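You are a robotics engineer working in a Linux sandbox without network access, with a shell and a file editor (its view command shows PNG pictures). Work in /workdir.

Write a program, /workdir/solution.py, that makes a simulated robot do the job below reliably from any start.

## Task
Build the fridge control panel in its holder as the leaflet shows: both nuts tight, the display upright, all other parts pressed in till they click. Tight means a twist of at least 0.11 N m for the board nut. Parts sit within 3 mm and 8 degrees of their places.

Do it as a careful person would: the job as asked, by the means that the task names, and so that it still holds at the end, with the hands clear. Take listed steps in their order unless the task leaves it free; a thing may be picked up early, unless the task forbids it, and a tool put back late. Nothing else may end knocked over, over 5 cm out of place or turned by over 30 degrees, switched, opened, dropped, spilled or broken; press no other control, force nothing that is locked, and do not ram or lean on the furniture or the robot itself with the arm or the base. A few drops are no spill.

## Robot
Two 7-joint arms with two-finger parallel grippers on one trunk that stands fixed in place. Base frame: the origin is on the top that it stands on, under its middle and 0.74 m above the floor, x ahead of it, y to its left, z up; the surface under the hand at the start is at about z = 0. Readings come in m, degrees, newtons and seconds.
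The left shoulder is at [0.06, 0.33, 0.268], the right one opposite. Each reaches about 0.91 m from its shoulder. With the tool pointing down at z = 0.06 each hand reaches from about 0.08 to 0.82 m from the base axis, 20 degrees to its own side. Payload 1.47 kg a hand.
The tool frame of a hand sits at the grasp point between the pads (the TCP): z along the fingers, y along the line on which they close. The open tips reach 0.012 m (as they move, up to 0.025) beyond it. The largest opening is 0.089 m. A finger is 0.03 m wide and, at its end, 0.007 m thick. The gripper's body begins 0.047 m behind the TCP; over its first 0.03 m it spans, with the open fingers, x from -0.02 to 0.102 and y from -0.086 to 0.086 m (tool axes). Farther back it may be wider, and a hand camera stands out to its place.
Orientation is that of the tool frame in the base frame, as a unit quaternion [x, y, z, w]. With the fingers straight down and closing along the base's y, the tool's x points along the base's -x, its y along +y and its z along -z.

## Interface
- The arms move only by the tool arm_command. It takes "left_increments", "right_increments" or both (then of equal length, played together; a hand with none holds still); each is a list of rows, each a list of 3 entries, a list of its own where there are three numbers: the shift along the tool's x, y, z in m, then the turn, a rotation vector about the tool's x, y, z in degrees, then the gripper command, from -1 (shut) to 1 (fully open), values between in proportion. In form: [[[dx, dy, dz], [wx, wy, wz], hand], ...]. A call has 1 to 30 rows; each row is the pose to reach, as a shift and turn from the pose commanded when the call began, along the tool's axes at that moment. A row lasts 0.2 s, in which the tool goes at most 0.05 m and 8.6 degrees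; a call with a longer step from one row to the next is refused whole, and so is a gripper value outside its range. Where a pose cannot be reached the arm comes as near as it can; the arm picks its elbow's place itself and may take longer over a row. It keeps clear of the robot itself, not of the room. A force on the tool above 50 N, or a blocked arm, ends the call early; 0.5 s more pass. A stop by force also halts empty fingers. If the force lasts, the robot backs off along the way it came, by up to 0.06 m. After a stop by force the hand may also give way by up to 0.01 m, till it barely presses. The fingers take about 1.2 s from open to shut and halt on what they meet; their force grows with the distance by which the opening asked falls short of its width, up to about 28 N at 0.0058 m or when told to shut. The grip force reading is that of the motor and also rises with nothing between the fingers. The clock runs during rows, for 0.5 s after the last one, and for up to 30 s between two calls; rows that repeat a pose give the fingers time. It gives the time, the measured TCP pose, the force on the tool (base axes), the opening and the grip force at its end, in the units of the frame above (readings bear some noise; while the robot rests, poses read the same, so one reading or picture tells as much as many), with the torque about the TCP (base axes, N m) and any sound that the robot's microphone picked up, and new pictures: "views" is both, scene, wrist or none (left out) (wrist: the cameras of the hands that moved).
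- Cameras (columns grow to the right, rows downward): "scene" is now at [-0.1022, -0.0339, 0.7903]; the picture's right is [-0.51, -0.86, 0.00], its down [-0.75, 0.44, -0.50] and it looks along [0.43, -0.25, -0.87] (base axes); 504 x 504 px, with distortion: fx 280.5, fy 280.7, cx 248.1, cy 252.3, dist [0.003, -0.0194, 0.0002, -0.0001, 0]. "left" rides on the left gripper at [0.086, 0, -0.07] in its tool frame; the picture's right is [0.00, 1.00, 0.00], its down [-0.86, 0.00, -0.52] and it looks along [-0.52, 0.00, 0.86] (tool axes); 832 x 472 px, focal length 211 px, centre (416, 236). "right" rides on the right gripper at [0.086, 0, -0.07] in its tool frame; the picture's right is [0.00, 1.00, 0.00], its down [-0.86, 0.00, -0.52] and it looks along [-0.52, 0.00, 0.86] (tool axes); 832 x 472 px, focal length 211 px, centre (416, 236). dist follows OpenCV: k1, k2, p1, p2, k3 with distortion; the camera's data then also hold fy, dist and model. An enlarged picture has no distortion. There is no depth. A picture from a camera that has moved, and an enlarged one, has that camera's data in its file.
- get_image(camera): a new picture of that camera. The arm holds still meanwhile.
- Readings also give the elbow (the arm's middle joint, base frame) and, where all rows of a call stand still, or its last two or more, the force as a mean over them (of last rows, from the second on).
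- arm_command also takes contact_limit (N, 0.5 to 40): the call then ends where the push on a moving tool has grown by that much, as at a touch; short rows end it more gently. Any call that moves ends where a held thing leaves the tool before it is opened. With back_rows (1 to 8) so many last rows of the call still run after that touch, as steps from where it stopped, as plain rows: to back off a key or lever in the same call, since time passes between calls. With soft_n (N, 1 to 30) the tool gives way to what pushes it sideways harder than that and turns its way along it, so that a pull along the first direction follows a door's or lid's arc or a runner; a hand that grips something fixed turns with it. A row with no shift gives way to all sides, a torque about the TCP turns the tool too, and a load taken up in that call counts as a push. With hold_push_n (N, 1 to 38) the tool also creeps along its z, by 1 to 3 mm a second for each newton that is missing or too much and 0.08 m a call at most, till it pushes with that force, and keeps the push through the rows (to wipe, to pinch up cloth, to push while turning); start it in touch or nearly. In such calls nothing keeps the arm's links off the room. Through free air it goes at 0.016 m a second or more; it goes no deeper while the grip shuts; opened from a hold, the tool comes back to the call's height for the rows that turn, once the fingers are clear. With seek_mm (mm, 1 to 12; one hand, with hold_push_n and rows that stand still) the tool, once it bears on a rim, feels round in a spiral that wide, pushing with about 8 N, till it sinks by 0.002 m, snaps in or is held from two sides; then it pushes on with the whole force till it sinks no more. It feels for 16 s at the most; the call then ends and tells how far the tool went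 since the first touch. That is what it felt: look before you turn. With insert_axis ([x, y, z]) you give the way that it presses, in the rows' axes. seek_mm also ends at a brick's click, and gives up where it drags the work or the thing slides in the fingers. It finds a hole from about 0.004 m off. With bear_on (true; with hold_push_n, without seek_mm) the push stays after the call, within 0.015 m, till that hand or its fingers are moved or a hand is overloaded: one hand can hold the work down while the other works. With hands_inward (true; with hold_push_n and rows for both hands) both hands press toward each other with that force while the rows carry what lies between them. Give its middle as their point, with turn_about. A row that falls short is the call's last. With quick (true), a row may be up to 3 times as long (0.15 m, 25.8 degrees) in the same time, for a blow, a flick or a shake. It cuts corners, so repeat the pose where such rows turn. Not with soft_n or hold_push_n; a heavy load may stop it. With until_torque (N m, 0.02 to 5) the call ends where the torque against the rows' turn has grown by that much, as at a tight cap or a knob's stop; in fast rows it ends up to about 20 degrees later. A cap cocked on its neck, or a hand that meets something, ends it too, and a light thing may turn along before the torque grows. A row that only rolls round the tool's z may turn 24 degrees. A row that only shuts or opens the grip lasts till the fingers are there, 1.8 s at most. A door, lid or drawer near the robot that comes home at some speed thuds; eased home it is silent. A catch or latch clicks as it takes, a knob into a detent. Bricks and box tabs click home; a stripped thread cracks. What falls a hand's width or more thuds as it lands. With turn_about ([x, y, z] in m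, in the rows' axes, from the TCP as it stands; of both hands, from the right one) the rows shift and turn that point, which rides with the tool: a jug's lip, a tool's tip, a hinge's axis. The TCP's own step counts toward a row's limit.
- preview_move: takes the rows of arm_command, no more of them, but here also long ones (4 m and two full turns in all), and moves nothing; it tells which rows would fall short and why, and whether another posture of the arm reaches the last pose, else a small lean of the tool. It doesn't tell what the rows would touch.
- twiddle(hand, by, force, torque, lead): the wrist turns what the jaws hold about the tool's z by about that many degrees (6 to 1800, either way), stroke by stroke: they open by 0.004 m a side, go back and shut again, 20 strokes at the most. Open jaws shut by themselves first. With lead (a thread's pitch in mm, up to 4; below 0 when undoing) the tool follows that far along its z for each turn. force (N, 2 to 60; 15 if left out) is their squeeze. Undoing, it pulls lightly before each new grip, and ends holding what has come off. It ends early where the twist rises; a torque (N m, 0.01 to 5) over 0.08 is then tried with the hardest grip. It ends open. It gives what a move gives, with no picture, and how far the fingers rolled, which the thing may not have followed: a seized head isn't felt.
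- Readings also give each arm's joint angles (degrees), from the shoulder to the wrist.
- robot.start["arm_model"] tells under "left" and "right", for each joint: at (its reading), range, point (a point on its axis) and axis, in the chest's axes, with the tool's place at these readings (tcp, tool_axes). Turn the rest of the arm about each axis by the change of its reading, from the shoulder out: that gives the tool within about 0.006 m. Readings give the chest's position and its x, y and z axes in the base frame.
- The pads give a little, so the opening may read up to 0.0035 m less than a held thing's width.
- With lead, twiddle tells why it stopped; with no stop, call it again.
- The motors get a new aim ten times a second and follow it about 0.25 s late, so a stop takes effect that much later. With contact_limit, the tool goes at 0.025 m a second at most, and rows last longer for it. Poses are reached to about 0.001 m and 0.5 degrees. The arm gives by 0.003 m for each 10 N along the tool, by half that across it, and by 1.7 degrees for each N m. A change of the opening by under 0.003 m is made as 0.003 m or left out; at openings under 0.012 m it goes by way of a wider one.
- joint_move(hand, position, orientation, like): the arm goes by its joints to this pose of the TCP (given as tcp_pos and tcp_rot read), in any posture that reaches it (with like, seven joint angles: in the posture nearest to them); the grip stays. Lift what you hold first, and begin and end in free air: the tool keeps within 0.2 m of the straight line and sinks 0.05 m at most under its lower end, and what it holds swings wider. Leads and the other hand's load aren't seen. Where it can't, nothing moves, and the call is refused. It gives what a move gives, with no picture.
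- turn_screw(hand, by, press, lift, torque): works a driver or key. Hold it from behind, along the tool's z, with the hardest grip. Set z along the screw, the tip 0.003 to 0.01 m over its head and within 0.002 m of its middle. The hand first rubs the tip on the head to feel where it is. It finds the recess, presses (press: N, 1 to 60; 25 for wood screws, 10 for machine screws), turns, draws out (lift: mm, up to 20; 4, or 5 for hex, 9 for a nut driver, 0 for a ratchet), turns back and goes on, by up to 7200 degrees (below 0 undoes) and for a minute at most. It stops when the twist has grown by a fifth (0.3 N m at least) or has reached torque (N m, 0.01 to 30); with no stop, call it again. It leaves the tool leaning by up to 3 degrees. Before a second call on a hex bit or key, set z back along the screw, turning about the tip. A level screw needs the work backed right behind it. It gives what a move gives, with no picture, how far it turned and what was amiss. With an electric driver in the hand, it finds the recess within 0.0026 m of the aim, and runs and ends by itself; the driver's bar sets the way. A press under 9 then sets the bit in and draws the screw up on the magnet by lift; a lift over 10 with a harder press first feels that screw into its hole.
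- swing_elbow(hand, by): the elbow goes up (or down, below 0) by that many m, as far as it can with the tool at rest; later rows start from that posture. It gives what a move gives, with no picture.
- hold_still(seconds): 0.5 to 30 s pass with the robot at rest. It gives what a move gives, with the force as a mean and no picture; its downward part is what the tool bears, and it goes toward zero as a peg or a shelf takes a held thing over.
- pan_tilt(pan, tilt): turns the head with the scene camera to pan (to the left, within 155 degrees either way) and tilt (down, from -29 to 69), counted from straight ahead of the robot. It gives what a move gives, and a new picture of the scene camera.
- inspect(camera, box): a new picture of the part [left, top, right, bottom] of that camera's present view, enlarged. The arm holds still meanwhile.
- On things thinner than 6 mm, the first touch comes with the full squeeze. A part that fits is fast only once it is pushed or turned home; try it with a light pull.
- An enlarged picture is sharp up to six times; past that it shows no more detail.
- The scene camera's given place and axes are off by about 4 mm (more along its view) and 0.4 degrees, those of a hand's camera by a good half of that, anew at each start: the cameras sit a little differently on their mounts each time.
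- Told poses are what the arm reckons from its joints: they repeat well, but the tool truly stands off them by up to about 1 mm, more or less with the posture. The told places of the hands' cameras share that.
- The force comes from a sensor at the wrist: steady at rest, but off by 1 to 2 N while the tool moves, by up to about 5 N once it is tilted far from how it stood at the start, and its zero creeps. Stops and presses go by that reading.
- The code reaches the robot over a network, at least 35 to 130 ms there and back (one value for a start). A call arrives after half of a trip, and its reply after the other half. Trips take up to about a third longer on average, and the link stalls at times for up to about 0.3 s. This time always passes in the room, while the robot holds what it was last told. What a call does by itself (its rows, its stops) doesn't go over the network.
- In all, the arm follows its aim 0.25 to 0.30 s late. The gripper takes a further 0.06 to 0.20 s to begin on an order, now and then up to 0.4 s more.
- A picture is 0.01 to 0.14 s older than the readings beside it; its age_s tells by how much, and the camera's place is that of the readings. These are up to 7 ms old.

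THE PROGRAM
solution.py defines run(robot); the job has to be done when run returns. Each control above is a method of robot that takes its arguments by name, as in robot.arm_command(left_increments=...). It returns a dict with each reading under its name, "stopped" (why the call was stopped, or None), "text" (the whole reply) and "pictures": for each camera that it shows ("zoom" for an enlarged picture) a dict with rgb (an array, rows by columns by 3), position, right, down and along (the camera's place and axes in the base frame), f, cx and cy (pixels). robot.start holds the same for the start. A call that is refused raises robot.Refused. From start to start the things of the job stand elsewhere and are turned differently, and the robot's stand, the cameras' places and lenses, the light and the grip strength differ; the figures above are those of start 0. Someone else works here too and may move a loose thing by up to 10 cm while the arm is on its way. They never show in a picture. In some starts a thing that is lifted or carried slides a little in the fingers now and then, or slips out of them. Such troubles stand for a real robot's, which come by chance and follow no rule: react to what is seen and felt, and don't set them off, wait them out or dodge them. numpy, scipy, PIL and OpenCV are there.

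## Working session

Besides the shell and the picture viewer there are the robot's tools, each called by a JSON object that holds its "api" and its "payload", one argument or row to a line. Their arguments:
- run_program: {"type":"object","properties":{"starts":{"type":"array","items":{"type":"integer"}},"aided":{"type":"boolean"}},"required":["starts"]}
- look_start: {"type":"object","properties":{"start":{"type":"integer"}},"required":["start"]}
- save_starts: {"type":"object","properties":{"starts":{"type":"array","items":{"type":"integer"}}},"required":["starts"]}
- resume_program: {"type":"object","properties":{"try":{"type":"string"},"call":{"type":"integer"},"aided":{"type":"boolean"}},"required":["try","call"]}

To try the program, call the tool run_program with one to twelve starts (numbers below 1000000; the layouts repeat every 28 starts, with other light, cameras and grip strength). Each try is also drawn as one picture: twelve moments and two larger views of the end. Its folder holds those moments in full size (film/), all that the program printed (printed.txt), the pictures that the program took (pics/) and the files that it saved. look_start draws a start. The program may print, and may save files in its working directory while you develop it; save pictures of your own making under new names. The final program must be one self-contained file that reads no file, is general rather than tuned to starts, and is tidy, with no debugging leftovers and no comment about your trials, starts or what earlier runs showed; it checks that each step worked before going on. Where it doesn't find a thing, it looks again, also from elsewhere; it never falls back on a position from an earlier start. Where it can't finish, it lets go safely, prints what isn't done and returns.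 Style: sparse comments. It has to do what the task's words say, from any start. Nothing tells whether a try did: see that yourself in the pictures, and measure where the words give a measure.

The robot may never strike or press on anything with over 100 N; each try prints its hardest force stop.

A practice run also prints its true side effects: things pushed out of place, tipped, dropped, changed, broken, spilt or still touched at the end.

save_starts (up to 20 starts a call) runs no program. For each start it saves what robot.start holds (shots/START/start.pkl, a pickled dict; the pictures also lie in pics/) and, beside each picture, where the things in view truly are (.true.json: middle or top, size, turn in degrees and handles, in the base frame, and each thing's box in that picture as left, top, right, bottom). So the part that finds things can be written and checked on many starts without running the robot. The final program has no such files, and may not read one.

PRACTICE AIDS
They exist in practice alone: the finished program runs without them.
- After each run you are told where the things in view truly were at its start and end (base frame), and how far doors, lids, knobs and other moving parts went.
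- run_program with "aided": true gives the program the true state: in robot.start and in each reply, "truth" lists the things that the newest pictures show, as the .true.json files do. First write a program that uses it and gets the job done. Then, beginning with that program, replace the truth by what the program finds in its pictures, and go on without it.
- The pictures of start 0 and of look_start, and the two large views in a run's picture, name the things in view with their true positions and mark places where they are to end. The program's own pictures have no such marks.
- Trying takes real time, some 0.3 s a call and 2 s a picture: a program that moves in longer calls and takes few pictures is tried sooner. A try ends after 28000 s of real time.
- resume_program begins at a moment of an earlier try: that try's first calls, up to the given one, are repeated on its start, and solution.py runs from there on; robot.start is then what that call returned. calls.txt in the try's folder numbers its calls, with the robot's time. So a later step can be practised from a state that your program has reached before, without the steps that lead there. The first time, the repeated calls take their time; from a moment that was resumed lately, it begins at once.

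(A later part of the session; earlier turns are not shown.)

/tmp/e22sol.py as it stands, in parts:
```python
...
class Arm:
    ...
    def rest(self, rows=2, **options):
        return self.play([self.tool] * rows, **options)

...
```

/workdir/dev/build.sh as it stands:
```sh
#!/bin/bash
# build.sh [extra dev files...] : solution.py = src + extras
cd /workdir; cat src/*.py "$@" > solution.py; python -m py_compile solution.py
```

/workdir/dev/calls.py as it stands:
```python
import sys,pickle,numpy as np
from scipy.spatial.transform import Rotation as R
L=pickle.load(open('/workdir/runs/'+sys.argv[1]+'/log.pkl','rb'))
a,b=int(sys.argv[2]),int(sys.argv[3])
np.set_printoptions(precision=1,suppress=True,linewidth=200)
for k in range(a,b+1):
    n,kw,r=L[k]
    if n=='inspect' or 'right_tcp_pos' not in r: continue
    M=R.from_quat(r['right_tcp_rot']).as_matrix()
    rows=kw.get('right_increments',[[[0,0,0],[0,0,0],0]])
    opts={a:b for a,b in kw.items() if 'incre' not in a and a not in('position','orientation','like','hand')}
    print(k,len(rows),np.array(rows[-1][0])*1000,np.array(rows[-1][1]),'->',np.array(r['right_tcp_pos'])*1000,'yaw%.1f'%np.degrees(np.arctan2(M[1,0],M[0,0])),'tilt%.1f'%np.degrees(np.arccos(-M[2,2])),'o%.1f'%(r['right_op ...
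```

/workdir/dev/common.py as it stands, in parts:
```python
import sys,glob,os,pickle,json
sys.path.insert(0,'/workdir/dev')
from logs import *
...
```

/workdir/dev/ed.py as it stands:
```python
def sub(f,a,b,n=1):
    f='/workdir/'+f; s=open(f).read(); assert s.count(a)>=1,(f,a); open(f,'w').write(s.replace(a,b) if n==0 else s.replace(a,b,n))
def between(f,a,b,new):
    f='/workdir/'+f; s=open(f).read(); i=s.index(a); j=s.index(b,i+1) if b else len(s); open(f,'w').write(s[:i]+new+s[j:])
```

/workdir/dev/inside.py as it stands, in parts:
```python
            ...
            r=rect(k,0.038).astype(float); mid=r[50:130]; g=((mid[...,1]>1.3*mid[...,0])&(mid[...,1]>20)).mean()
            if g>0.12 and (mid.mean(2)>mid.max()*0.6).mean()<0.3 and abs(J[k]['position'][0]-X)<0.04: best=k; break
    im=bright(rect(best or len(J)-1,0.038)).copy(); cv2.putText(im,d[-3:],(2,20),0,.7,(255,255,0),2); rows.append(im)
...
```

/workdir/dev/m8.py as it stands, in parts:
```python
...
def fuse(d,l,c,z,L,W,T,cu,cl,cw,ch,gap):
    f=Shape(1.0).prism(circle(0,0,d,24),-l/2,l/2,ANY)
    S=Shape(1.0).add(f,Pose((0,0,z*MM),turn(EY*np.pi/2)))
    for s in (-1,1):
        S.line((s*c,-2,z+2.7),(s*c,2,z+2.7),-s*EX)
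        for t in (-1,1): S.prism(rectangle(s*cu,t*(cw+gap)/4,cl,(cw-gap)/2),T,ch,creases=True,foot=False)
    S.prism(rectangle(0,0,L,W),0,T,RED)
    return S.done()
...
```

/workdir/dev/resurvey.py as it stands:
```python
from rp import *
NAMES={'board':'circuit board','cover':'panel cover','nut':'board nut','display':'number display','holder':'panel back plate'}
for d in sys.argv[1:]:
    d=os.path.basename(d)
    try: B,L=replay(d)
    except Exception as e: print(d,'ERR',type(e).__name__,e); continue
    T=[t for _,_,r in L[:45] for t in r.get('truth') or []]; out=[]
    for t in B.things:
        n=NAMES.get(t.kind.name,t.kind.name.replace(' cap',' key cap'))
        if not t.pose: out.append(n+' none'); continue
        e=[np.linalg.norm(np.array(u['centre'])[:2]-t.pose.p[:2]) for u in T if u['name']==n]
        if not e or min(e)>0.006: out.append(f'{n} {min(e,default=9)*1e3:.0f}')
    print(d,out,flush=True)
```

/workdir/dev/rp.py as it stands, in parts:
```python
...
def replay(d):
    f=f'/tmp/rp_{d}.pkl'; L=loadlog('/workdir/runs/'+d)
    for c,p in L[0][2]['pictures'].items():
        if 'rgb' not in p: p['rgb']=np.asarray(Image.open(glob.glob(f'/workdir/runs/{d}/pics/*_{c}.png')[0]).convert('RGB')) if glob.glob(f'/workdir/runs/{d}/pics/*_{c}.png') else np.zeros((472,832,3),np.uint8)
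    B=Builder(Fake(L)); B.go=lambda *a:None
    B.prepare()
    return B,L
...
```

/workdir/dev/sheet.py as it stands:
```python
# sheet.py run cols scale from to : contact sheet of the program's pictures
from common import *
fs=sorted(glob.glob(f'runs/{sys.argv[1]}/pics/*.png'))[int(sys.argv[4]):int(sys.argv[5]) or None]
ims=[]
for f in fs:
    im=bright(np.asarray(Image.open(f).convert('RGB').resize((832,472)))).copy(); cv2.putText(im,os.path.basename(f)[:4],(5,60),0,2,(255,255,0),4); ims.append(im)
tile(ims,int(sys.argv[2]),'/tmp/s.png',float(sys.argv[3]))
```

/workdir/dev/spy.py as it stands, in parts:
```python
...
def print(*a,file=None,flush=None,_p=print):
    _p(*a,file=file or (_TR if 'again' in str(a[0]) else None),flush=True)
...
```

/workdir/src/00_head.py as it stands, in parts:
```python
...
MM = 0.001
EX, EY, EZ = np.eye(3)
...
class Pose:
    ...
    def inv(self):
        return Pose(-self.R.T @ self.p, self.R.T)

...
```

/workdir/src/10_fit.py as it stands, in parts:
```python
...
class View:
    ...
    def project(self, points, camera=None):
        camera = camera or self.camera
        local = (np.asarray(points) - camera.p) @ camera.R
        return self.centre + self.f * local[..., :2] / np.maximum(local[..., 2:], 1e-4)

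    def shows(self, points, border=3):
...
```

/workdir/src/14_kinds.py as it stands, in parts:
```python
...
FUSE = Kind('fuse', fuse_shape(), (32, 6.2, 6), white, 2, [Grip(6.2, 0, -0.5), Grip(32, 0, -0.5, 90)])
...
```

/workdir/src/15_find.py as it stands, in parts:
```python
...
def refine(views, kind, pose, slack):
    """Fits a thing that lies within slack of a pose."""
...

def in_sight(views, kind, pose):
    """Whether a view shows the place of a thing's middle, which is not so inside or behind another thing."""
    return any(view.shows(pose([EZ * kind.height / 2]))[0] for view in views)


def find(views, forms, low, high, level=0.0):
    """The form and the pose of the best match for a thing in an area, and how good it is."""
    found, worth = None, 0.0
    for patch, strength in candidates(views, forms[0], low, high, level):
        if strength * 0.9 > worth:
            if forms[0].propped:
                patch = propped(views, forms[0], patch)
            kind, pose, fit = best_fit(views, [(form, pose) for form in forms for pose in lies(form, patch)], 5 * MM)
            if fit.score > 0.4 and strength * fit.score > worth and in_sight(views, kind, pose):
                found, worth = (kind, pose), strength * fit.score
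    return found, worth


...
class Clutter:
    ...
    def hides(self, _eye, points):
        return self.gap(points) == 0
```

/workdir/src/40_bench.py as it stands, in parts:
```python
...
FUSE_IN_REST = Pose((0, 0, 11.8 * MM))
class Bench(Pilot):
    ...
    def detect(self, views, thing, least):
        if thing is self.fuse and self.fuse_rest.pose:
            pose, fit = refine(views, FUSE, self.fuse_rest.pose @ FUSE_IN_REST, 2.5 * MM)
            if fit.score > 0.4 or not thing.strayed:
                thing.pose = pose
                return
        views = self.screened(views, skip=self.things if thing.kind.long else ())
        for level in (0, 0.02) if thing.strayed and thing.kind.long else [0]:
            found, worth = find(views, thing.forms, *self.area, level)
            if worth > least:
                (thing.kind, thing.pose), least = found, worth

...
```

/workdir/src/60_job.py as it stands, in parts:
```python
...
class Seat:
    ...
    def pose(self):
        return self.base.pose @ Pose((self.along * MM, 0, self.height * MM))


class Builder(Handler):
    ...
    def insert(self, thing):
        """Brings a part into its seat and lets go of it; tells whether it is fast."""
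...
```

```bash
cd /workdir && sed 's/^NAMES=/Builder.detect.__globals__["in_sight"]=lambda *a:True\nNAMES=/' dev/resurvey.py > dev/resurvey0.py && python dev/resurvey0.py runs/039_start294 runs/036_start288 runs/039_start281; grep -m6 -E "SURVEY|fuse" runs/036_start288/trace.txt | sed -E 's/ +/ /g' | cut -c1-170; cat > /tmp/r288.py <<'E'
import sys; sys.path.insert(0,'/workdir/dev')
from rp import *
B,L=replay('036_start288')
print(B.fuse.pose.p,B.fuse_rest.pose and B.fuse_rest.pose.p,[(t['name'],t['centre']) for t in L[0][2]['truth'] if 'fuse' in t['name']])
E
python /tmp/r288.py
```

```text
039_start294 []
036_start288 ['fuse 503']
039_start281 ['circuit board 7']
 39 t67 survey holder[ 315.4 -264.3 0. ] board[ 221.9 -259.8 12.2] cover[ 452.8 -332. 0. ] fuse rest[375.4 -50.3 0. ] fuse[377.5 -48.6 0. ] display[ 196. -524.7 0. ] rela
 58 t96 REFUSED joint_move was refused: it found no way there; nothing moved
 428 t754 RAISE fit Trouble the fuse is out of reach
Trying again: the fuse is out of reach.
 434 t760 examine 0.09 2s fuse [ 288.9 -118.3 17.8] TRUE err[-85.1 -67.3 5.8] yaw-29.2 tilt9 z[0.012, 0.019]
 434 t760 search fuse [ 288.9 -118.3 17.8] TRUE err[-85.1 -67.3 5.8] yaw-29.2 tilt9 z[0.012, 0.019]
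[ 0.2029 -0.5242  0.    ] [ 0.3753 -0.0504  0.    ] [('fuse', [0.374, -0.051, 0.015]), ('fuse rest', [0.375, -0.051, 0.007])]
```

```bash
cd /workdir && cat > /tmp/r294.py <<'E'
import sys; sys.path.insert(0,'/workdir/dev')
from rp import *
G=Builder.detect.__globals__; o=G['in_sight']
def spy(views,kind,pose):
    r=o(views,kind,pose)
    if not r:
        print(kind.name,len(views),np.round(pose.p*1e3),'top',[bool(v.shows(pose([EZ*kind.height]))[0]) for v in views])
        for v in views:
            P=pose([EZ*kind.height/2]); px=v.project(P)[0]
            print('   ',np.round(px),[i for i,(s,q) in enumerate(v.screens) if s.hides(q.inv()(v.camera.p),q.inv()(P))[0]],len(v.screens))
    return r
G['in_sight']=spy
B,L=replay('039_start294')
print([(t.kind.name,np.round(t.pose.p[:2]*1e3)) for t in B.things if t.pose])
E
python /tmp/r294.py | cut -c1-420 | tail -14
```

```text
    [463. 117.] [7] 21
    [708. 194.] [7] 21
    [720. 197.] [7] 21
nut 9 [ 150. -227.    0.] top [False, False, False, False, False, False, False, False, False]
    [495. 240.] [7] 21
    [210. 240.] [7] 21
    [  65. -149.] [7] 21
    [ 543. -192.] [7] 21
    [672. 257.] [7] 21
    [464. 116.] [7] 21
    [709. 193.] [7] 21
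    [721. 196.] [7] 21
    [703. 205.] [7] 21
[('holder', array([ 315., -165.])), ('board', array([ 192., -132.])), ('cover', array([ 480., -155.])), ('fuse rest', array([368.,  55.])), ('fuse', array([367.,  55.])), ('display', array([ 377., -418.])), ('relay', array([ 413., -263.])), ('nut', array([  84., -152.])), ('orange cap', array([ 191., -414.])), ('blue cap', array([  94., -262.])), ('green cap', array([ 411., -198.])), ('buzzer', array([ 325., -390.]))
```

```bash
cd /workdir && cat > /tmp/ed3.py <<'E'
import sys; sys.path.insert(0,'/workdir/dev')
from ed import *
between('src/15_find.py','def in_sight(','def find(views','''def vacant(views, kind, pose):
    """Whether a thing's middle lies outside all that is masked in the views."""
    middle = pose([EZ * kind.height / 2])
    return not any(shape.hides(frame.inv()(middle[0] + EZ * 2 * MM), frame.inv()(middle))[0]
                   for shape, frame in views[0].screens)


''')
sub('src/15_find.py','in_sight(','vacant(',0)
sub('src/40_bench.py','''        if thing is self.fuse and self.fuse_rest.pose:
            pose, fit = refine(views, FUSE, self.fuse_rest.pose @ FUSE_IN_REST, 2.5 * MM)
            if fit.score > 0.4 or not thing.strayed:
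                thing.pose = pose
                return
''','''        if thing is self.fuse and self.fuse_rest.pose:
            pose, fit = refine(views, FUSE, self.fuse_rest.pose @ FUSE_IN_REST, 2.5 * MM)
            if fit.score > 0.4 or not thing.strayed:
                thing.pose = pose
                return
        if thing is self.fuse and not thing.strayed:
            return
''')
E
python /tmp/ed3.py; python /tmp/r311.py 2>&1 | grep "^buzzer ("; (python dev/resurvey.py runs/039_* runs/037_* runs/035_* > /tmp/a.txt 2>&1 & python dev/resurvey.py runs/040_* runs/038_* runs/036_* > /tmp/b.txt 2>&1; wait); cat /tmp/a.txt /tmp/b.txt | grep -v "\[\]" | cut -c1-160; cat /tmp/a.txt /tmp/b.txt | wc -l
```

```text
buzzer (array([304.,  63.,   0.]), 0)
039_start281 ['circuit board 7']
53
```

```bash
cd /workdir && bash dev/build.sh && awk 'length>120' solution.py | wc -l && cp solution.py keep/solution_v043.py && md5sum solution.py
```

```text
0
23b6fbcecd31331ebdeb03df0bc6e722  solution.py
```

{"api": "run_program", "payload": {
  "starts": [320,321,322,323,324,325,326,327,328,329,330,331]
}}

```text
start 320: the program ran to its end; ended at 1187 s after 744 calls; force stops 0; side effects: none; picture: runs/043_start320/film.png
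truly, at the start (base frame, m): circuit board middle [0.152, -0.141, 0.025], turned 87.0 degrees; board nut middle [0.454, 0.096, 0.006], turned 175.0 degrees; board nut middle [0.204, -0.393, 0.006], turned 59.0 degrees; fuse middle [0.397, -0.019, 0.015], turned -84.0 degrees; relay middle [0.226, 0.068, 0.009], turned 139.0 degrees; buzzer middle [0.353, 0.088, 0.009], turned -18.0 degrees; number display middle [0.393, -0.206, 0.009], turned 93.0 degrees; panel cover middle [0.487, -0.149, 0.017], turned -91.0 degrees; orange key cap middle [0.426, -0.403, 0.008], turned 147.0 degrees; blue key cap middle [0.241, -0.313, 0.008], turned -103.0 degrees; green key cap middle [0.386, -0.386, 0.008], turned 158.0 degrees; fuse rest middle [0.397, -0.019, 0.007], turned -84.0 degrees; panel back plate middle [0.315, -0.165, 0.026], turned -90.0 degrees; leaflet middle [0.642, -0.17, 0.133], turned -93.0 degrees; board rest middle [0.172, -0.197, 0.006], turned -88.0 degrees; dishcloth middle [0.391, 0.224, 0.016], its own corners [[0.37, 0.205, 0.001], [0.388, 0.119, 0.009], [0.335, 0.232, 0.035], [0.481, 0.317, 0.001]], 32% lying open
truly, at the end (base frame, m): circuit board middle [0.316, -0.165, 0.039], turned -90.0 degrees; board nut middle [0.316, -0.026, 0.034], turned 171.0 degrees; board nut middle [0.316, -0.302, 0.034], turned 100.0 degrees; fuse middle [0.316, -0.067, 0.038], turned -90.0 degrees; relay middle [0.316, -0.103, 0.038], turned 90.0 degrees; buzzer middle [0.316, -0.133, 0.038], turned -34.0 degrees; number display middle [0.315, -0.177, 0.038], turned -90.0 degrees; panel cover middle [0.316, -0.164, 0.035], turned -90.0 degrees; orange key cap middle [0.315, -0.217, 0.054], turned 86.0 degrees; blue key cap middle [0.315, -0.243, 0.054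], turned -58.0 degrees; green key cap middle [0.315, -0.269, 0.054], turned 173.0 degrees; scouring block middle [0.265, 0.346, 0.039], turned 0.0 degrees; mist bottle middle [0.265, 0.417, 0.056], turned -90.0 degrees; dishcloth middle [0.391, 0.224, 0.016], its own corners [[0.37, 0.205, 0.001], [0.388, 0.119, 0.009], [0.335, 0.232, 0.035], [0.481, 0.317, 0.001]], 32% lying open; drip cup middle [0.265, 0.488, 0.022], turned -90.0 degrees; teal cleaning caddy middle [0.425, 0.477, 0.023], turned -90.0 degrees
The panel is built.

start 321: the program ran to its end; ended at 1310 s after 775 calls; force stops 0; side effects: none; picture: runs/043_start321/film.png
truly, at the start (base frame, m): circuit board middle [0.193, -0.225, 0.02], turned 85.0 degrees; board nut middle [0.115, -0.104, 0.006], turned 53.0 degrees; board nut middle [0.394, -0.359, 0.006], turned 99.0 degrees; fuse middle [0.413, -0.003, 0.015], turned -90.0 degrees; relay middle [0.36, 0.064, 0.009], turned 131.0 degrees; buzzer middle [0.502, 0.03, 0.009], turned 171.0 degrees; number display middle [0.26, 0.119, 0.009], turned 19.0 degrees; panel cover middle [0.474, -0.16, 0.017], turned 91.0 degrees; orange key cap middle [0.413, -0.408, 0.008], turned 175.0 degrees; blue key cap middle [0.329, -0.421, 0.008], turned -28.0 degrees; green key cap middle [0.194, -0.42, 0.008], turned 66.0 degrees; fuse rest middle [0.413, -0.003, 0.007], turned -90.0 degrees; leaflet middle [0.642, -0.194, 0.133], turned -93.0 degrees; panel back plate middle [0.315, -0.165, 0.026], turned -90.0 degrees; board rest middle [0.231, -0.13, 0.006], turned -88.0 degrees; dishcloth middle [0.391, 0.224, 0.016], its own corners [[0.37, 0.205, 0.001], [0.388, 0.119, 0.009], [0.335, 0.232, 0.035], [0.481, 0.317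, 0.001]], 32% lying open
truly, at the end (base frame, m): circuit board middle [0.316, -0.166, 0.039], turned -90.0 degrees; board nut middle [0.316, -0.304, 0.034], turned 108.0 degrees; fuse middle [0.316, -0.067, 0.038], turned -90.0 degrees; relay middle [0.316, -0.104, 0.038], turned 90.0 degrees; buzzer middle [0.316, -0.134, 0.038], turned 96.0 degrees; number display middle [0.316, -0.178, 0.038], turned -90.0 degrees; panel cover middle [0.316, -0.166, 0.035], turned -90.0 degrees; orange key cap middle [0.316, -0.218, 0.054], turned -125.0 degrees; blue key cap middle [0.316, -0.244, 0.054], turned 32.0 degrees; green key cap middle [0.316, -0.27, 0.054], turned 156.0 degrees; scouring block middle [0.265, 0.346, 0.039], turned 0.0 degrees; mist bottle middle [0.265, 0.417, 0.056], turned -90.0 degrees; dishcloth middle [0.391, 0.224, 0.016], its own corners [[0.37, 0.205, 0.001], [0.388, 0.119, 0.009], [0.335, 0.232, 0.035], [0.481, 0.317, 0.001]], 32% lying open; drip cup middle [0.265, 0.488, 0.022], turned -90.0 degrees; teal cleaning caddy middle [0.425, 0.477, 0.023], turned -90.0 degrees
Trying again: the right arm was stopped on its way.
Trying again: the cover is not where it was seen.
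The panel is built.

start 322: the program ran to its end; ended at 1275 s after 784 calls; force stops 0; side effects: none; picture: runs/043_start322/film.png
truly, at the start (base frame, m): circuit board middle [0.191, -0.132, 0.025], turned -101.0 degrees; board nut middle [0.149, -0.226, 0.006], turned 35.0 degrees; fuse middle [0.366, 0.055, 0.015], turned -92.0 degrees; relay middle [0.409, -0.264, 0.009], turned 117.0 degrees; buzzer middle [0.324, -0.389, 0.009], turned 78.0 degrees; number display middle [0.375, -0.417, 0.009], turned -71.0 degrees; panel cover middle [0.48, -0.154, 0.017], turned -86.0 degrees; orange key cap middle [0.19, -0.414, 0.008], turned 109.0 degrees; blue key cap middle [0.093, -0.26, 0.008], turned -104.0 degrees; green key cap middle [0.41, -0.199, 0.008], turned 146.0 degrees; fuse rest middle [0.367, 0.055, 0.007], turned -92.0 degrees; panel back plate middle [0.315, -0.165, 0.026], turned -90.0 degrees; leaflet middle [0.636, -0.1, 0.133], turned -91.0 degrees; board rest middle [0.226, -0.169, 0.006], turned -91.0 degrees; dishcloth middle [0.391, 0.224, 0.016], its own corners [[0.37, 0.205, 0.001], [0.388, 0.119, 0.009], [0.335, 0.232, 0.035], [0.481, 0.317, 0.001]], 32% lying open
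truly, at the end (base frame, m): circuit board middle [0.316, -0.164, 0.039], turned -90.0 degrees; fuse middle [0.316, -0.065, 0.038], turned -90.0 degrees; relay middle [0.316, -0.102, 0.038], turned 90.0 degrees; buzzer middle [0.316, -0.132, 0.038], turned 108.0 degrees; number display middle [0.316, -0.176, 0.038], turned -90.0 degrees; panel cover middle [0.315, -0.164, 0.035], turned -90.0 degrees; orange key cap middle [0.316, -0.216, 0.054], turned -131.0 degrees; blue key cap middle [0.316, -0.242, 0.054], turned 106.0 degrees; green key cap middle [0.316, -0.268, 0.054], turned 145.0 degrees; scouring block middle [0.265, 0.346, 0.039], turned 0.0 degrees; mist bottle middle [0.265, 0.417, 0.056], turned -90.0 degrees; dishcloth middle [0.391, 0.224, 0.016], its own corners [[0.37, 0.205, 0.001], [0.388, 0.119, 0.009], [0.335, 0.232, 0.035], [0.481, 0.317, 0.001]], 32% lying open; drip cup middle [0.265, 0.488, 0.022], turned -90.0 degrees; teal cleaning caddy middle [0.425, 0.477, 0.023], turned -90.0 degrees
Trying again: the nut is not where it was seen.
Trying again: the nut is not in the fingers.
The panel is built.

start 323: the program ran to its end; ended at 1125 s after 723 calls; force stops 0; side effects: none; picture: runs/043_start323/film.png
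truly, at the start (base frame, m): circuit board middle [0.191, -0.226, 0.021], turned 91.0 degrees; board nut middle [0.103, -0.178, 0.006], turned 2.0 degrees; board nut middle [0.206, -0.667, 0.006], turned -115.0 degrees; fuse middle [0.387, -0.197, 0.015], turned -91.0 degrees; relay middle [0.317, -0.078, 0.009], turned 88.0 degrees; buzzer middle [0.391, -0.503, 0.009], turned 56.0 degrees; number display middle [0.478, -0.154, 0.009], turned 33.0 degrees; panel cover middle [0.48, -0.365, 0.017], turned -90.0 degrees; orange key cap middle [0.396, -0.296, 0.008], turned -130.0 degrees; green key cap middle [0.426, -0.377, 0.008], turned -133.0 degrees; dishcloth middle [0.391, 0.024, 0.016], its own corners [[0.37, 0.005, 0.001], [0.388, -0.081, 0.009], [0.335, 0.032, 0.035], [0.481, 0.117, 0.001]], 32% lying open; fuse rest middle [0.387, -0.197, 0.007], turned -91.0 degrees; panel back plate middle [0.315, -0.365, 0.026], turned -90.0 degrees; leaflet middle [0.633, -0.335, 0.133], turned -93.0 degrees; board rest middle [0.218, -0.417, 0.006], turned -90.0 degrees; scouring block middle [0.265, 0.146, 0.039], turned 0.0 degrees
truly, at the end (base frame, m): circuit board middle [0.315, -0.365, 0.039], turned -90.0 degrees; fuse middle [0.315, -0.267, 0.038], turned -90.0 degrees; relay middle [0.315, -0.303, 0.038], turned 90.0 degrees; buzzer middle [0.315, -0.333, 0.038], turned 11.0 degrees; number display middle [0.315, -0.377, 0.038], turned -90.0 degrees; panel cover middle [0.316, -0.365, 0.035], turned -90.0 degrees; orange key cap middle [0.315, -0.417, 0.054], turned -160.0 degrees; blue key cap middle [0.315, -0.443, 0.054], turned 112.0 degrees; green key cap middle [0.315, -0.469, 0.054], turned 152.0 degrees; handle divider middle [0.41, 0.455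, 0.069], turned -90.0 degrees; mist bottle middle [0.265, 0.217, 0.056], turned -90.0 degrees; scrubbing brush middle [0.265, 0.43, 0.039], turned -90.0 degrees; drip cup middle [0.265, 0.288, 0.022], turned -90.0 degrees; teal cleaning caddy middle [0.425, 0.277, 0.023], turned -90.0 degrees; scouring block middle [0.265, 0.146, 0.039], turned 0.0 degrees; panel back plate middle [0.316, -0.365, 0.026], turned -90.0 degrees
The panel is built.

start 324: the program ran to its end; ended at 1212 s after 746 calls; force stops 0; side effects: none; picture: runs/043_start324/film.png
truly, at the start (base frame, m): circuit board middle [0.225, -0.036, 0.019], turned -98.0 degrees; board nut middle [0.129, -0.065, 0.006], turned 148.0 degrees; board nut middle [0.153, -0.259, 0.006], turned -23.0 degrees; fuse middle [0.389, -0.14, 0.015], turned -88.0 degrees; relay middle [0.242, -0.441, 0.009], turned -102.0 degrees; buzzer middle [0.156, -0.305, 0.009], turned 162.0 degrees; number display middle [0.424, 0.026, 0.009], turned -126.0 degrees; panel cover middle [0.483, -0.245, 0.017], turned -94.0 degrees; orange key cap middle [0.231, -0.479, 0.008], turned 26.0 degrees; blue key cap middle [0.175, -0.435, 0.008], turned 56.0 degrees; green key cap middle [0.427, -0.461, 0.008], turned 154.0 degrees; fuse rest middle [0.389, -0.14, 0.007], turned -88.0 degrees; board rest middle [0.216, -0.281, 0.006], turned -91.0 degrees; panel back plate middle [0.315, -0.215, 0.026], turned -90.0 degrees; leaflet middle [0.649, -0.206, 0.133], turned -90.0 degrees; dishcloth middle [0.391, 0.174, 0.016], its own corners [[0.37, 0.156, 0.001], [0.388, 0.069, 0.009], [0.335, 0.182, 0.035], [0.481, 0.267, 0.001]], 32% lying open
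truly, at the end (base frame, m): circuit board middle [0.315, -0.214, 0.039], turned -90.0 degrees; fuse middle [0.315, -0.116, 0.038], turned -90.0 degrees; relay middle [0.315, -0.152, 0.038], turned -90.0 degrees; number display middle [0.315, -0.226, 0.038], turned -90.0 degrees; panel cover middle [0.316, -0.214, 0.035], turned -90.0 degrees; orange key cap middle [0.315, -0.266, 0.054], turned 71.0 degrees; blue key cap middle [0.315, -0.292, 0.054], turned -94.0 degrees; green key cap middle [0.315, -0.318, 0.054], turned 94.0 degrees; mist bottle middle [0.265, 0.367, 0.056], turned -90.0 degrees; scouring block middle [0.265, 0.296, 0.039], turned 0.0 degrees; drip cup middle [0.265, 0.438, 0.022], turned -90.0 degrees; teal cleaning caddy middle [0.425, 0.427, 0.023], turned -90.0 degrees; dishcloth middle [0.391, 0.174, 0.016], its own corners [[0.37, 0.156, 0.001], [0.388, 0.069, 0.009], [0.335, 0.182, 0.035], [0.481, 0.267, 0.001]], 32% lying open
Trying again: the nut is not where it was seen.
The panel is built.

start 325: the program ran to its end; ended at 1331 s after 818 calls; force stops 0; side effects: none; picture: runs/043_start325/film.png
truly, at the start (base frame, m): circuit board middle [0.215, -0.117, 0.025], turned -93.0 degrees; board nut middle [0.251, 0.119, 0.006], turned -163.0 degrees; board nut middle [0.205, -0.299, 0.006], turned -80.0 degrees; fuse middle [0.39, 0.044, 0.015], turned -91.0 degrees; relay middle [0.379, -0.072, 0.009], turned 118.0 degrees; buzzer middle [0.155, 0.081, 0.009], turned 110.0 degrees; number display middle [0.096, -0.229, 0.009], turned 66.0 degrees; panel cover middle [0.472, -0.136, 0.017], turned 88.0 degrees; orange key cap middle [0.241, -0.459, 0.008], turned 72.0 degrees; blue key cap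 middle [0.457, -0.406, 0.008], turned -37.0 degrees; green key cap middle [0.381, -0.473, 0.008], turned 67.0 degrees; fuse rest middle [0.391, 0.044, 0.007], turned -91.0 degrees; leaflet middle [0.631, -0.194, 0.133], turned -89.0 degrees; panel back plate middle [0.315, -0.165, 0.026], turned -90.0 degrees; dishcloth middle [0.391, 0.224, 0.016], its own corners [[0.37, 0.205, 0.001], [0.388, 0.119, 0.009], [0.335, 0.232, 0.035], [0.481, 0.317, 0.001]], 32% lying open; board rest middle [0.215, -0.117, 0.006], turned -93.0 degrees
truly, at the end (base frame, m): circuit board middle [0.315, -0.165, 0.039], turned -90.0 degrees; board nut middle [0.316, -0.026, 0.034], turned 162.0 degrees; fuse middle [0.316, -0.066, 0.038], turned -90.0 degrees; relay middle [0.316, -0.103, 0.038], turned 90.0 degrees; number display middle [0.315, -0.177, 0.038], turned -91.0 degrees; panel cover middle [0.316, -0.164, 0.035], turned -90.0 degrees; orange key cap middle [0.315, -0.217, 0.054], turned 133.0 degrees; blue key cap middle [0.315, -0.243, 0.054], turned -43.0 degrees; green key cap middle [0.315, -0.269, 0.054], turned 34.0 degrees; scouring block middle [0.265, 0.346, 0.039], turned 0.0 degrees; mist bottle middle [0.265, 0.417, 0.056], turned -90.0 degrees; dishcloth middle [0.391, 0.224, 0.016], its own corners [[0.37, 0.205, 0.001], [0.388, 0.119, 0.009], [0.335, 0.232, 0.035], [0.481, 0.317, 0.001]], 32% lying open; drip cup middle [0.265, 0.488, 0.022], turned -90.0 degrees; teal cleaning caddy middle [0.425, 0.477, 0.023], turned -90.0 degrees
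Trying again: the blue cap is not where it was seen.
Trying again: the green cap is not in the fingers.
The panel is built.

start 326: the program ran to its end; ended at 1207 s after 719 calls; force stops 0; side effects: none; picture: runs/043_start326/film.png
truly, at the start (base frame, m): circuit board middle [0.222, -0.197, 0.025], turned -90.0 degrees; board nut middle [0.13, -0.163, 0.006], turned 98.0 degrees; board nut middle [0.418, -0.113, 0.006], turned -169.0 degrees; fuse middle [0.411, -0.018, 0.015], turned -79.0 degrees; buzzer middle [0.434, 0.042, 0.009], turned 79.0 degrees; number display middle [0.263, 0.064, 0.009], turned -101.0 degrees; panel cover middle [0.482, -0.298, 0.017], turned -87.0 degrees; orange key cap middle [0.356, -0.373, 0.008], turned -69.0 degrees; blue key cap middle [0.377, -0.422, 0.008], turned -166.0 degrees; green key cap middle [0.267, -0.385, 0.008], turned -7.0 degrees; fuse rest middle [0.412, -0.018, 0.007], turned -79.0 degrees; board rest middle [0.222, -0.197, 0.006], turned -90.0 degrees; panel back plate middle [0.315, -0.165, 0.026], turned -90.0 degrees; leaflet middle [0.637, -0.163, 0.133], turned -90.0 degrees; dishcloth middle [0.391, 0.224, 0.016], its own corners [[0.37, 0.206, 0.001], [0.388, 0.119, 0.009], [0.335, 0.232, 0.035], [0.481, 0.317, 0.001]], 32% lying open
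truly, at the end (base frame, m): circuit board middle [0.316, -0.164, 0.039], turned -90.0 degrees; board nut middle [0.316, -0.026, 0.034], turned -159.0 degrees; fuse middle [0.316, -0.065, 0.038], turned -90.0 degrees; buzzer middle [0.316, -0.132, 0.038], turned 35.0 degrees; number display middle [0.316, -0.176, 0.038], turned -90.0 degrees; panel cover middle [0.316, -0.164, 0.035], turned -90.0 degrees; orange key cap middle [0.316, -0.216, 0.054], turned -39.0 degrees; blue key cap middle [0.317, -0.242, 0.054], turned -136.0 degrees; green key cap middle [0.317, -0.268, 0.054], turned 8.0 degrees; scouring block middle [0.265, 0.346, 0.039], turned 0.0 degrees; mist bottle middle [0.265, 0.417, 0.056], turned -90.0 degrees; dishcloth middle [0.391, 0.224, 0.016], its own corners [[0.37, 0.206, 0.001], [0.388, 0.119, 0.009], [0.335, 0.232, 0.035], [0.481, 0.317, 0.001]], 32% lying open; drip cup middle [0.265, 0.488, 0.022], turned -90.0 degrees; teal cleaning caddy middle [0.425, 0.477, 0.023], turned -90.0 degrees
Trying again: the nut is not where it was seen.
The panel is built.

start 327: the program ran to its end; ended at 1233 s after 758 calls; force stops 0; side effects: none; picture: runs/043_start327/film.png
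truly, at the start (base frame, m): circuit board middle [0.23, -0.394, 0.025], turned -89.0 degrees; board nut middle [0.218, -0.076, 0.006], turned -44.0 degrees; board nut middle [0.391, -0.625, 0.006], turned -171.0 degrees; fuse middle [0.41, -0.208, 0.015], turned -105.0 degrees; relay middle [0.193, -0.202, 0.009], turned -32.0 degrees; buzzer middle [0.168, -0.385, 0.009], turned 136.0 degrees; number display middle [0.37, -0.117, 0.009], turned -171.0 degrees; panel cover middle [0.484, -0.396, 0.017], turned -91.0 degrees; orange key cap middle [0.407, -0.436, 0.008], turned -104.0 degrees; blue key cap middle [0.576, -0.522, 0.008], turned 115.0 degrees; green key cap middle [0.073, -0.578, 0.008], turned -98.0 degrees; dishcloth middle [0.391, 0.024, 0.016], its own corners [[0.37, 0.005, 0.001], [0.388, -0.081, 0.009], [0.335, 0.032, 0.035], [0.481, 0.117, 0.001]], 32% lying open; fuse rest middle [0.41, -0.208, 0.007], turned -105.0 degrees; scouring block middle [0.265, 0.146, 0.039], turned 0.0 degrees; leaflet middle [0.635, -0.267, 0.133], turned -90.0 degrees; leaflet middle [0.644, 0.252, 0.133], turned -90.0 degrees
truly, at the end (base frame, m): circuit board middle [0.315, -0.365, 0.039], turned -90.0 degrees; board nut middle [0.315, -0.503, 0.034], turned -114.0 degrees; fuse middle [0.316, -0.266, 0.038], turned -90.0 degrees; number display middle [0.315, -0.377, 0.038], turned -90.0 degrees; panel cover middle [0.315, -0.365, 0.035], turned -90.0 degrees; orange key cap middle [0.315, -0.417, 0.054], turned -104.0 degrees; blue key cap middle [0.315, -0.443, 0.054], turned 145.0 degrees; green key cap middle [0.315, -0.469, 0.054], turned -53.0 degrees; handle divider middle [0.41, 0.455, 0.069], turned -90.0 degrees; mist bottle middle [0.265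, 0.217, 0.056], turned -90.0 degrees; scrubbing brush middle [0.265, 0.43, 0.039], turned -90.0 degrees; drip cup middle [0.265, 0.288, 0.022], turned -90.0 degrees; teal cleaning caddy middle [0.425, 0.277, 0.023], turned -90.0 degrees; scouring block middle [0.265, 0.146, 0.039], turned 0.0 degrees; panel back plate middle [0.315, -0.365, 0.026], turned -90.0 degrees; slotted stand middle [0.41, 0.455, 0.013], turned -90.0 degrees
The panel is built.

start 328: the program ran to its end; ended at 1112 s after 689 calls; force stops 0; side effects: none; picture: runs/043_start328/film.png
truly, at the start (base frame, m): circuit board middle [0.146, -0.042, 0.025], turned -94.0 degrees; board nut middle [0.423, 0.092, 0.006], turned -93.0 degrees; board nut middle [0.538, -0.334, 0.006], turned 88.0 degrees; fuse middle [0.405, 0.005, 0.015], turned -81.0 degrees; relay middle [0.506, 0.072, 0.009], turned -99.0 degrees; buzzer middle [0.39, -0.179, 0.009], turned -40.0 degrees; number display middle [0.277, 0.089, 0.009], turned 75.0 degrees; panel cover middle [0.501, -0.128, 0.017], turned -88.0 degrees; orange key cap middle [0.269, -0.375, 0.008], turned 13.0 degrees; blue key cap middle [0.524, -0.381, 0.008], turned 24.0 degrees; green key cap middle [0.223, -0.346, 0.008], turned 10.0 degrees; fuse rest middle [0.405, 0.005, 0.007], turned -81.0 degrees; panel back plate middle [0.315, -0.165, 0.026], turned -90.0 degrees; leaflet middle [0.653, -0.059, 0.133], turned -91.0 degrees; board rest middle [0.198, -0.134, 0.006], turned -74.0 degrees; dishcloth middle [0.391, 0.224, 0.016], its own corners [[0.37, 0.206, 0.001], [0.388, 0.119, 0.009], [0.335, 0.232, 0.035], [0.481, 0.317, 0.001]], 32% lying open
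truly, at the end (base frame, m): circuit board middle [0.316, -0.165, 0.039], turned -90.0 degrees; board nut middle [0.316, -0.027, 0.034], turned -95.0 degrees; board nut middle [0.316, -0.303, 0.034], turned 99.0 degrees; fuse middle [0.317, -0.066, 0.038], turned -90.0 degrees; relay middle [0.316, -0.103, 0.038], turned -91.0 degrees; buzzer middle [0.316, -0.133, 0.038], turned -85.0 degrees; number display middle [0.316, -0.177, 0.038], turned -90.0 degrees; panel cover middle [0.316, -0.165, 0.035], turned -90.0 degrees; orange key cap middle [0.316, -0.217, 0.054], turned 43.0 degrees; blue key cap middle [0.316, -0.243, 0.054], turned 54.0 degrees; green key cap middle [0.316, -0.269, 0.054], turned 70.0 degrees; scouring block middle [0.265, 0.346, 0.039], turned 0.0 degrees; mist bottle middle [0.265, 0.417, 0.056], turned -90.0 degrees; dishcloth middle [0.391, 0.224, 0.016], its own corners [[0.37, 0.206, 0.001], [0.388, 0.119, 0.009], [0.335, 0.232, 0.035], [0.481, 0.317, 0.001]], 32% lying open; drip cup middle [0.265, 0.488, 0.022], turned -90.0 degrees; teal cleaning caddy middle [0.425, 0.477, 0.023], turned -90.0 degrees
The panel is built.

start 329: the program ran to its end; ended at 1155 s after 704 calls; force stops 0; side effects: none; picture: runs/043_start329/film.png
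truly, at the start (base frame, m): circuit board middle [0.23, -0.215, 0.025], turned -91.0 degrees; board nut middle [0.244, -0.039, 0.006], turned 92.0 degrees; board nut middle [0.213, -0.501, 0.006], turned -7.0 degrees; fuse middle [0.455, -0.061, 0.015], turned -114.0 degrees; relay middle [0.315, 0.09, 0.009], turned 5.0 degrees; buzzer middle [0.386, -0.255, 0.009], turned 156.0 degrees; number display middle [0.104, -0.174, 0.009], turned 151.0 degrees; panel cover middle [0.478, -0.32, 0.017], turned -90.0 degrees; orange key cap middle [0.407, -0.38, 0.008], turned -31.0 degrees; blue key cap middle [0.417, -0.328, 0.008], turned 21.0 degrees; green key cap middle [0.242, -0.443, 0.008], turned 25.0 degrees; fuse rest middle [0.455, -0.061, 0.007], turned -114.0 degrees; dishcloth middle [0.391, 0.174, 0.016], its own corners [[0.37, 0.155, 0.001], [0.388, 0.069, 0.009], [0.335, 0.182, 0.035], [0.481, 0.267, 0.001]], 32% lying open; leaflet middle [0.655, -0.275, 0.133], turned -89.0 degrees; panel back plate middle [0.315, -0.215, 0.026], turned -90.0 degrees; board rest middle [0.23, -0.215, 0.006], turned -91.0 degrees
truly, at the end (base frame, m): circuit board middle [0.315, -0.215, 0.039], turned -90.0 degrees; fuse middle [0.315, -0.116, 0.038], turned -90.0 degrees; relay middle [0.315, -0.153, 0.038], turned 0.0 degrees; buzzer middle [0.315, -0.183, 0.038], turned 110.0 degrees; number display middle [0.315, -0.227, 0.038], turned -90.0 degrees; panel cover middle [0.315, -0.216, 0.035], turned -90.0 degrees; orange key cap middle [0.315, -0.267, 0.054], turned -2.0 degrees; blue key cap middle [0.315, -0.293, 0.054], turned 36.0 degrees; green key cap middle [0.315, -0.319, 0.054], turned 40.0 degrees; mist bottle middle [0.265, 0.367, 0.056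], turned -90.0 degrees; scouring block middle [0.265, 0.296, 0.039], turned 0.0 degrees; drip cup middle [0.265, 0.438, 0.022], turned -90.0 degrees; teal cleaning caddy middle [0.425, 0.427, 0.023], turned -90.0 degrees; dishcloth middle [0.391, 0.174, 0.016], its own corners [[0.37, 0.155, 0.001], [0.388, 0.069, 0.009], [0.335, 0.182, 0.035], [0.481, 0.267, 0.001]], 32% lying open
The panel is built.

start 330: the program ran to its end; ended at 1176 s after 737 calls; force stops 0; side effects: none; picture: runs/043_start330/film.png
truly, at the start (base frame, m): circuit board middle [0.2, -0.126, 0.025], turned -92.0 degrees; board nut middle [0.274, 0.086, 0.006], turned 123.0 degrees; board nut middle [0.113, -0.226, 0.006], turned -19.0 degrees; fuse middle [0.36, 0.062, 0.015], turned -84.0 degrees; relay middle [0.231, 0.162, 0.009], turned 110.0 degrees; buzzer middle [0.138, -0.124, 0.009], turned 148.0 degrees; number display middle [0.204, -0.335, 0.009], turned 106.0 degrees; panel cover middle [0.482, -0.201, 0.017], turned -92.0 degrees; orange key cap middle [0.319, -0.392, 0.008], turned -27.0 degrees; blue key cap middle [0.416, -0.072, 0.008], turned 121.0 degrees; green key cap middle [0.271, -0.374, 0.008], turned -161.0 degrees; panel back plate middle [0.315, -0.165, 0.026], turned -90.0 degrees; leaflet middle [0.641, -0.095, 0.133], turned -88.0 degrees; fuse rest middle [0.361, 0.062, 0.007], turned -84.0 degrees; board rest middle [0.2, -0.126, 0.006], turned -92.0 degrees; dishcloth middle [0.391, 0.224, 0.016], its own corners [[0.37, 0.205, 0.001], [0.388, 0.119, 0.009], [0.335, 0.232, 0.035], [0.481, 0.317, 0.001]], 32% lying open
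truly, at the end (base frame, m): circuit board middle [0.316, -0.165, 0.039], turned -90.0 degrees; board nut middle [0.316, -0.027, 0.034], turned 106.0 degrees; fuse middle [0.317, -0.066, 0.038], turned -90.0 degrees; relay middle [0.317, -0.103, 0.038], turned 90.0 degrees; number display middle [0.316, -0.177, 0.038], turned -90.0 degrees; panel cover middle [0.316, -0.165, 0.035], turned -90.0 degrees; orange key cap middle [0.316, -0.217, 0.054], turned 4.0 degrees; blue key cap middle [0.316, -0.243, 0.054], turned 106.0 degrees; green key cap middle [0.316, -0.269, 0.054], turned -146.0 degrees; scouring block middle [0.265, 0.346, 0.039], turned 0.0 degrees; mist bottle middle [0.265, 0.417, 0.056], turned -90.0 degrees; dishcloth middle [0.391, 0.224, 0.016], its own corners [[0.37, 0.205, 0.001], [0.388, 0.119, 0.009], [0.335, 0.232, 0.035], [0.481, 0.317, 0.001]], 32% lying open; drip cup middle [0.265, 0.488, 0.022], turned -90.0 degrees; teal cleaning caddy middle [0.425, 0.477, 0.023], turned -90.0 degrees
The panel is built.

start 331: the program ran to its end; ended at 1209 s after 763 calls; force stops 0; side effects: none; picture: runs/043_start331/film.png
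truly, at the start (base frame, m): circuit board middle [0.234, -0.181, 0.025], turned -90.0 degrees; board nut middle [0.103, -0.047, 0.006], turned -96.0 degrees; board nut middle [0.307, -0.425, 0.006], turned 19.0 degrees; fuse middle [0.324, 0.064, 0.015], turned -105.0 degrees; relay middle [0.223, 0.0, 0.009], turned 2.0 degrees; buzzer middle [0.201, 0.104, 0.009], turned -23.0 degrees; number display middle [0.406, -0.271, 0.009], turned -118.0 degrees; panel cover middle [0.487, -0.1, 0.017], turned -92.0 degrees; orange key cap middle [0.248, -0.418, 0.008], turned -149.0 degrees; blue key cap middle [0.179, -0.361, 0.008], turned 15.0 degrees; panel back plate middle [0.315, -0.165, 0.026], turned -90.0 degrees; fuse rest middle [0.325, 0.064, 0.007], turned -105.0 degrees; leaflet middle [0.648, -0.109, 0.133], turned -93.0 degrees; board rest middle [0.234, -0.181, 0.006], turned -90.0 degrees; dishcloth middle [0.391, 0.224, 0.016], its own corners [[0.37, 0.206, 0.001], [0.388, 0.119, 0.009], [0.335, 0.232, 0.035], [0.481, 0.317, 0.001]], 32% lying open
truly, at the end (base frame, m): circuit board middle [0.315, -0.165, 0.039], turned -90.0 degrees; board nut middle [0.316, -0.302, 0.034], turned 48.0 degrees; fuse middle [0.316, -0.066, 0.038], turned -90.0 degrees; relay middle [0.315, -0.103, 0.038], turned 1.0 degrees; buzzer middle [0.315, -0.133, 0.038], turned -37.0 degrees; number display middle [0.315, -0.177, 0.038], turned -90.0 degrees; panel cover middle [0.316, -0.164, 0.035], turned -90.0 degrees; orange key cap middle [0.315, -0.217, 0.054], turned -75.0 degrees; blue key cap middle [0.315, -0.243, 0.054], turned 76.0 degrees; green key cap middle [0.315, -0.269, 0.054], turned -13.0 degrees; scouring block middle [0.265, 0.346, 0.039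], turned 0.0 degrees; mist bottle middle [0.265, 0.417, 0.056], turned -90.0 degrees; dishcloth middle [0.391, 0.224, 0.016], its own corners [[0.37, 0.206, 0.001], [0.388, 0.119, 0.009], [0.335, 0.232, 0.035], [0.481, 0.317, 0.001]], 32% lying open; drip cup middle [0.265, 0.488, 0.022], turned -90.0 degrees; teal cleaning caddy middle [0.425, 0.477, 0.023], turned -90.0 degrees
The panel is built.
```

```bash
cd /workdir; python dev/inside.py 043; grep -h stroke runs/040_start30[23]/trace.txt | sed -E 's/ +/ /g' | grep "0.18 True" | cut -c1-110 | head -12
```

```text
 264 t435 stroke 2 0.18 True sum 1332 Mz 0.0 ([0.029, 0.04], 0, -146.0)
 269 t442 stroke 2 0.18 True sum 1368 Mz 0.01 ([0.029, 0.04], 0, -146.0)
 461 t768 stroke 2 0.18 True sum 144 Mz 0.01 ([0.029, 0.04], 0, 105.0)
 466 t775 stroke 2 0.18 True sum 180 Mz 0.01 ([0.029, 0.04], 0, 105.0)
 230 t411 stroke 2 0.18 True sum 1296 Mz 0.0 ([0.029, 0.04], 0, 78.0)
 238 t421 stroke 2 0.18 True sum 1332 Mz 0.0 ([0.029, 0.04], 0, 75.0)
 445 t793 stroke 2 0.18 True sum 144 Mz -0.01 ([0.029, 0.04], 0, -163.0)
 453 t804 stroke 2 0.18 True sum 180 Mz 0.0 ([0.029, 0.04], 0, -164.0)
```

View /tmp/s.png

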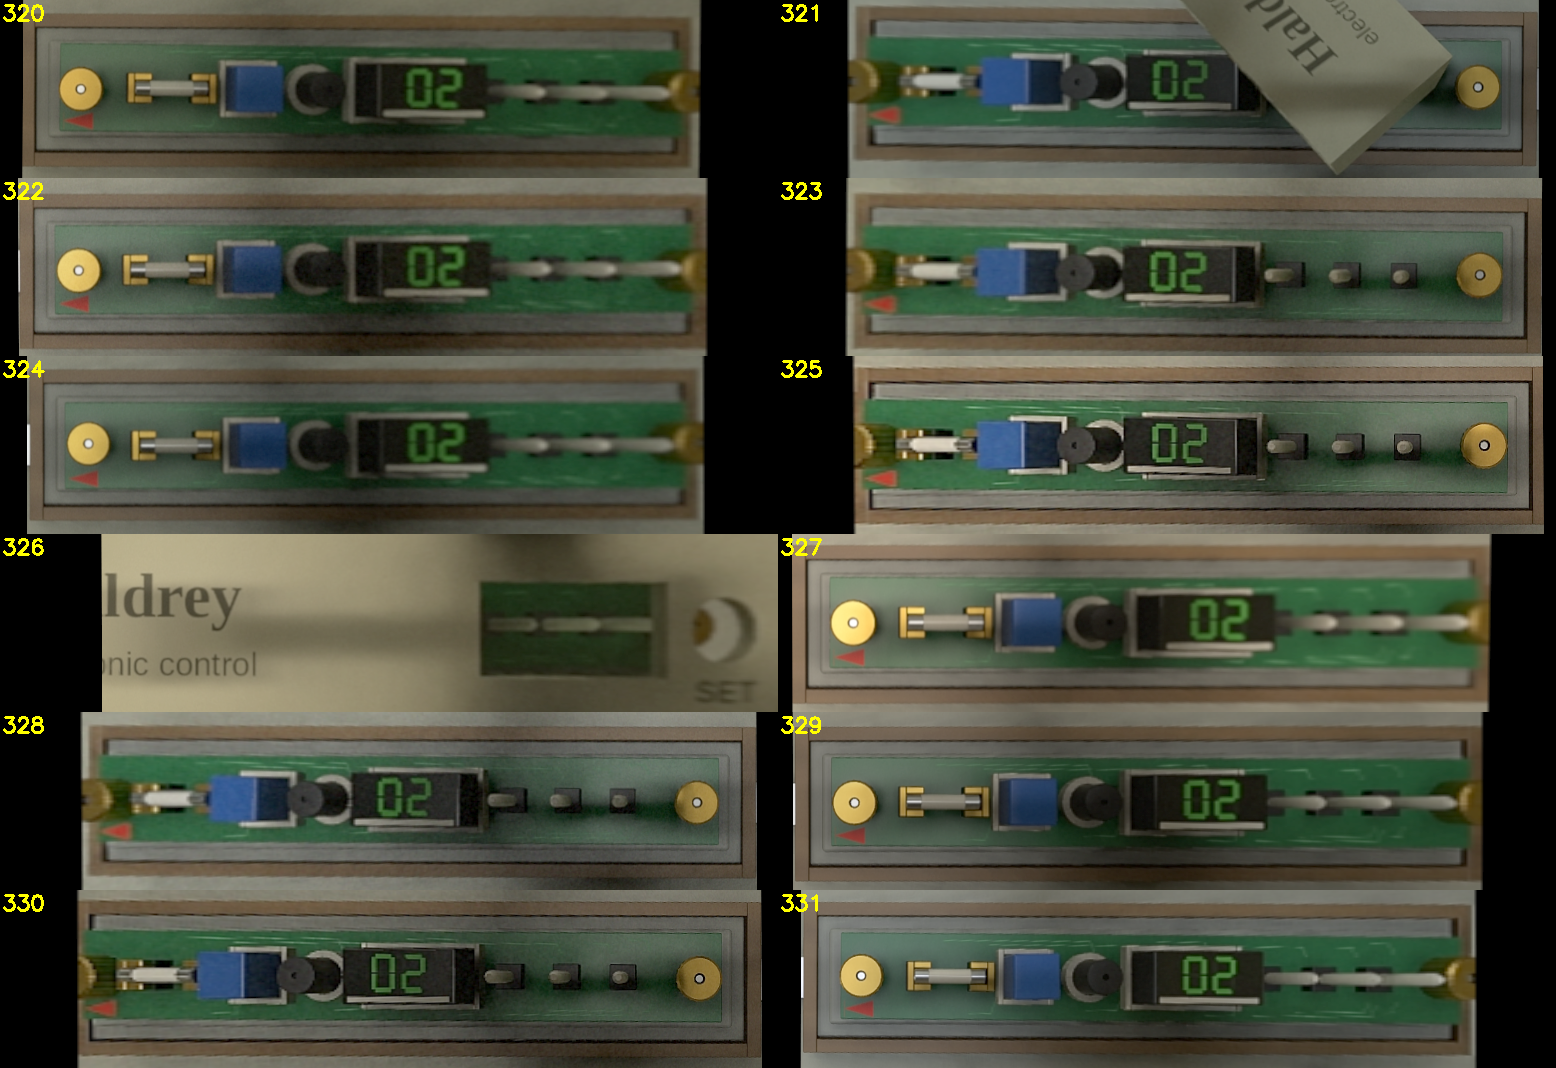

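```bash
cd /workdir && python - <<'E'
import re
s=open('dev/inside.py').read()
s=s.replace("if g>0.12 and (mid.mean(2)>mid.max()*0.6).mean()<0.3 and abs","if g>0.12 and (mid[...,2]>1.4*mid[...,0]+5).mean()>0.015 and abs")
open('dev/inside.py','w').write(s)
E
python dev/inside.py 043 326; md5sum solution.py
```

```text
23b6fbcecd31331ebdeb03df0bc6e722  solution.py
```

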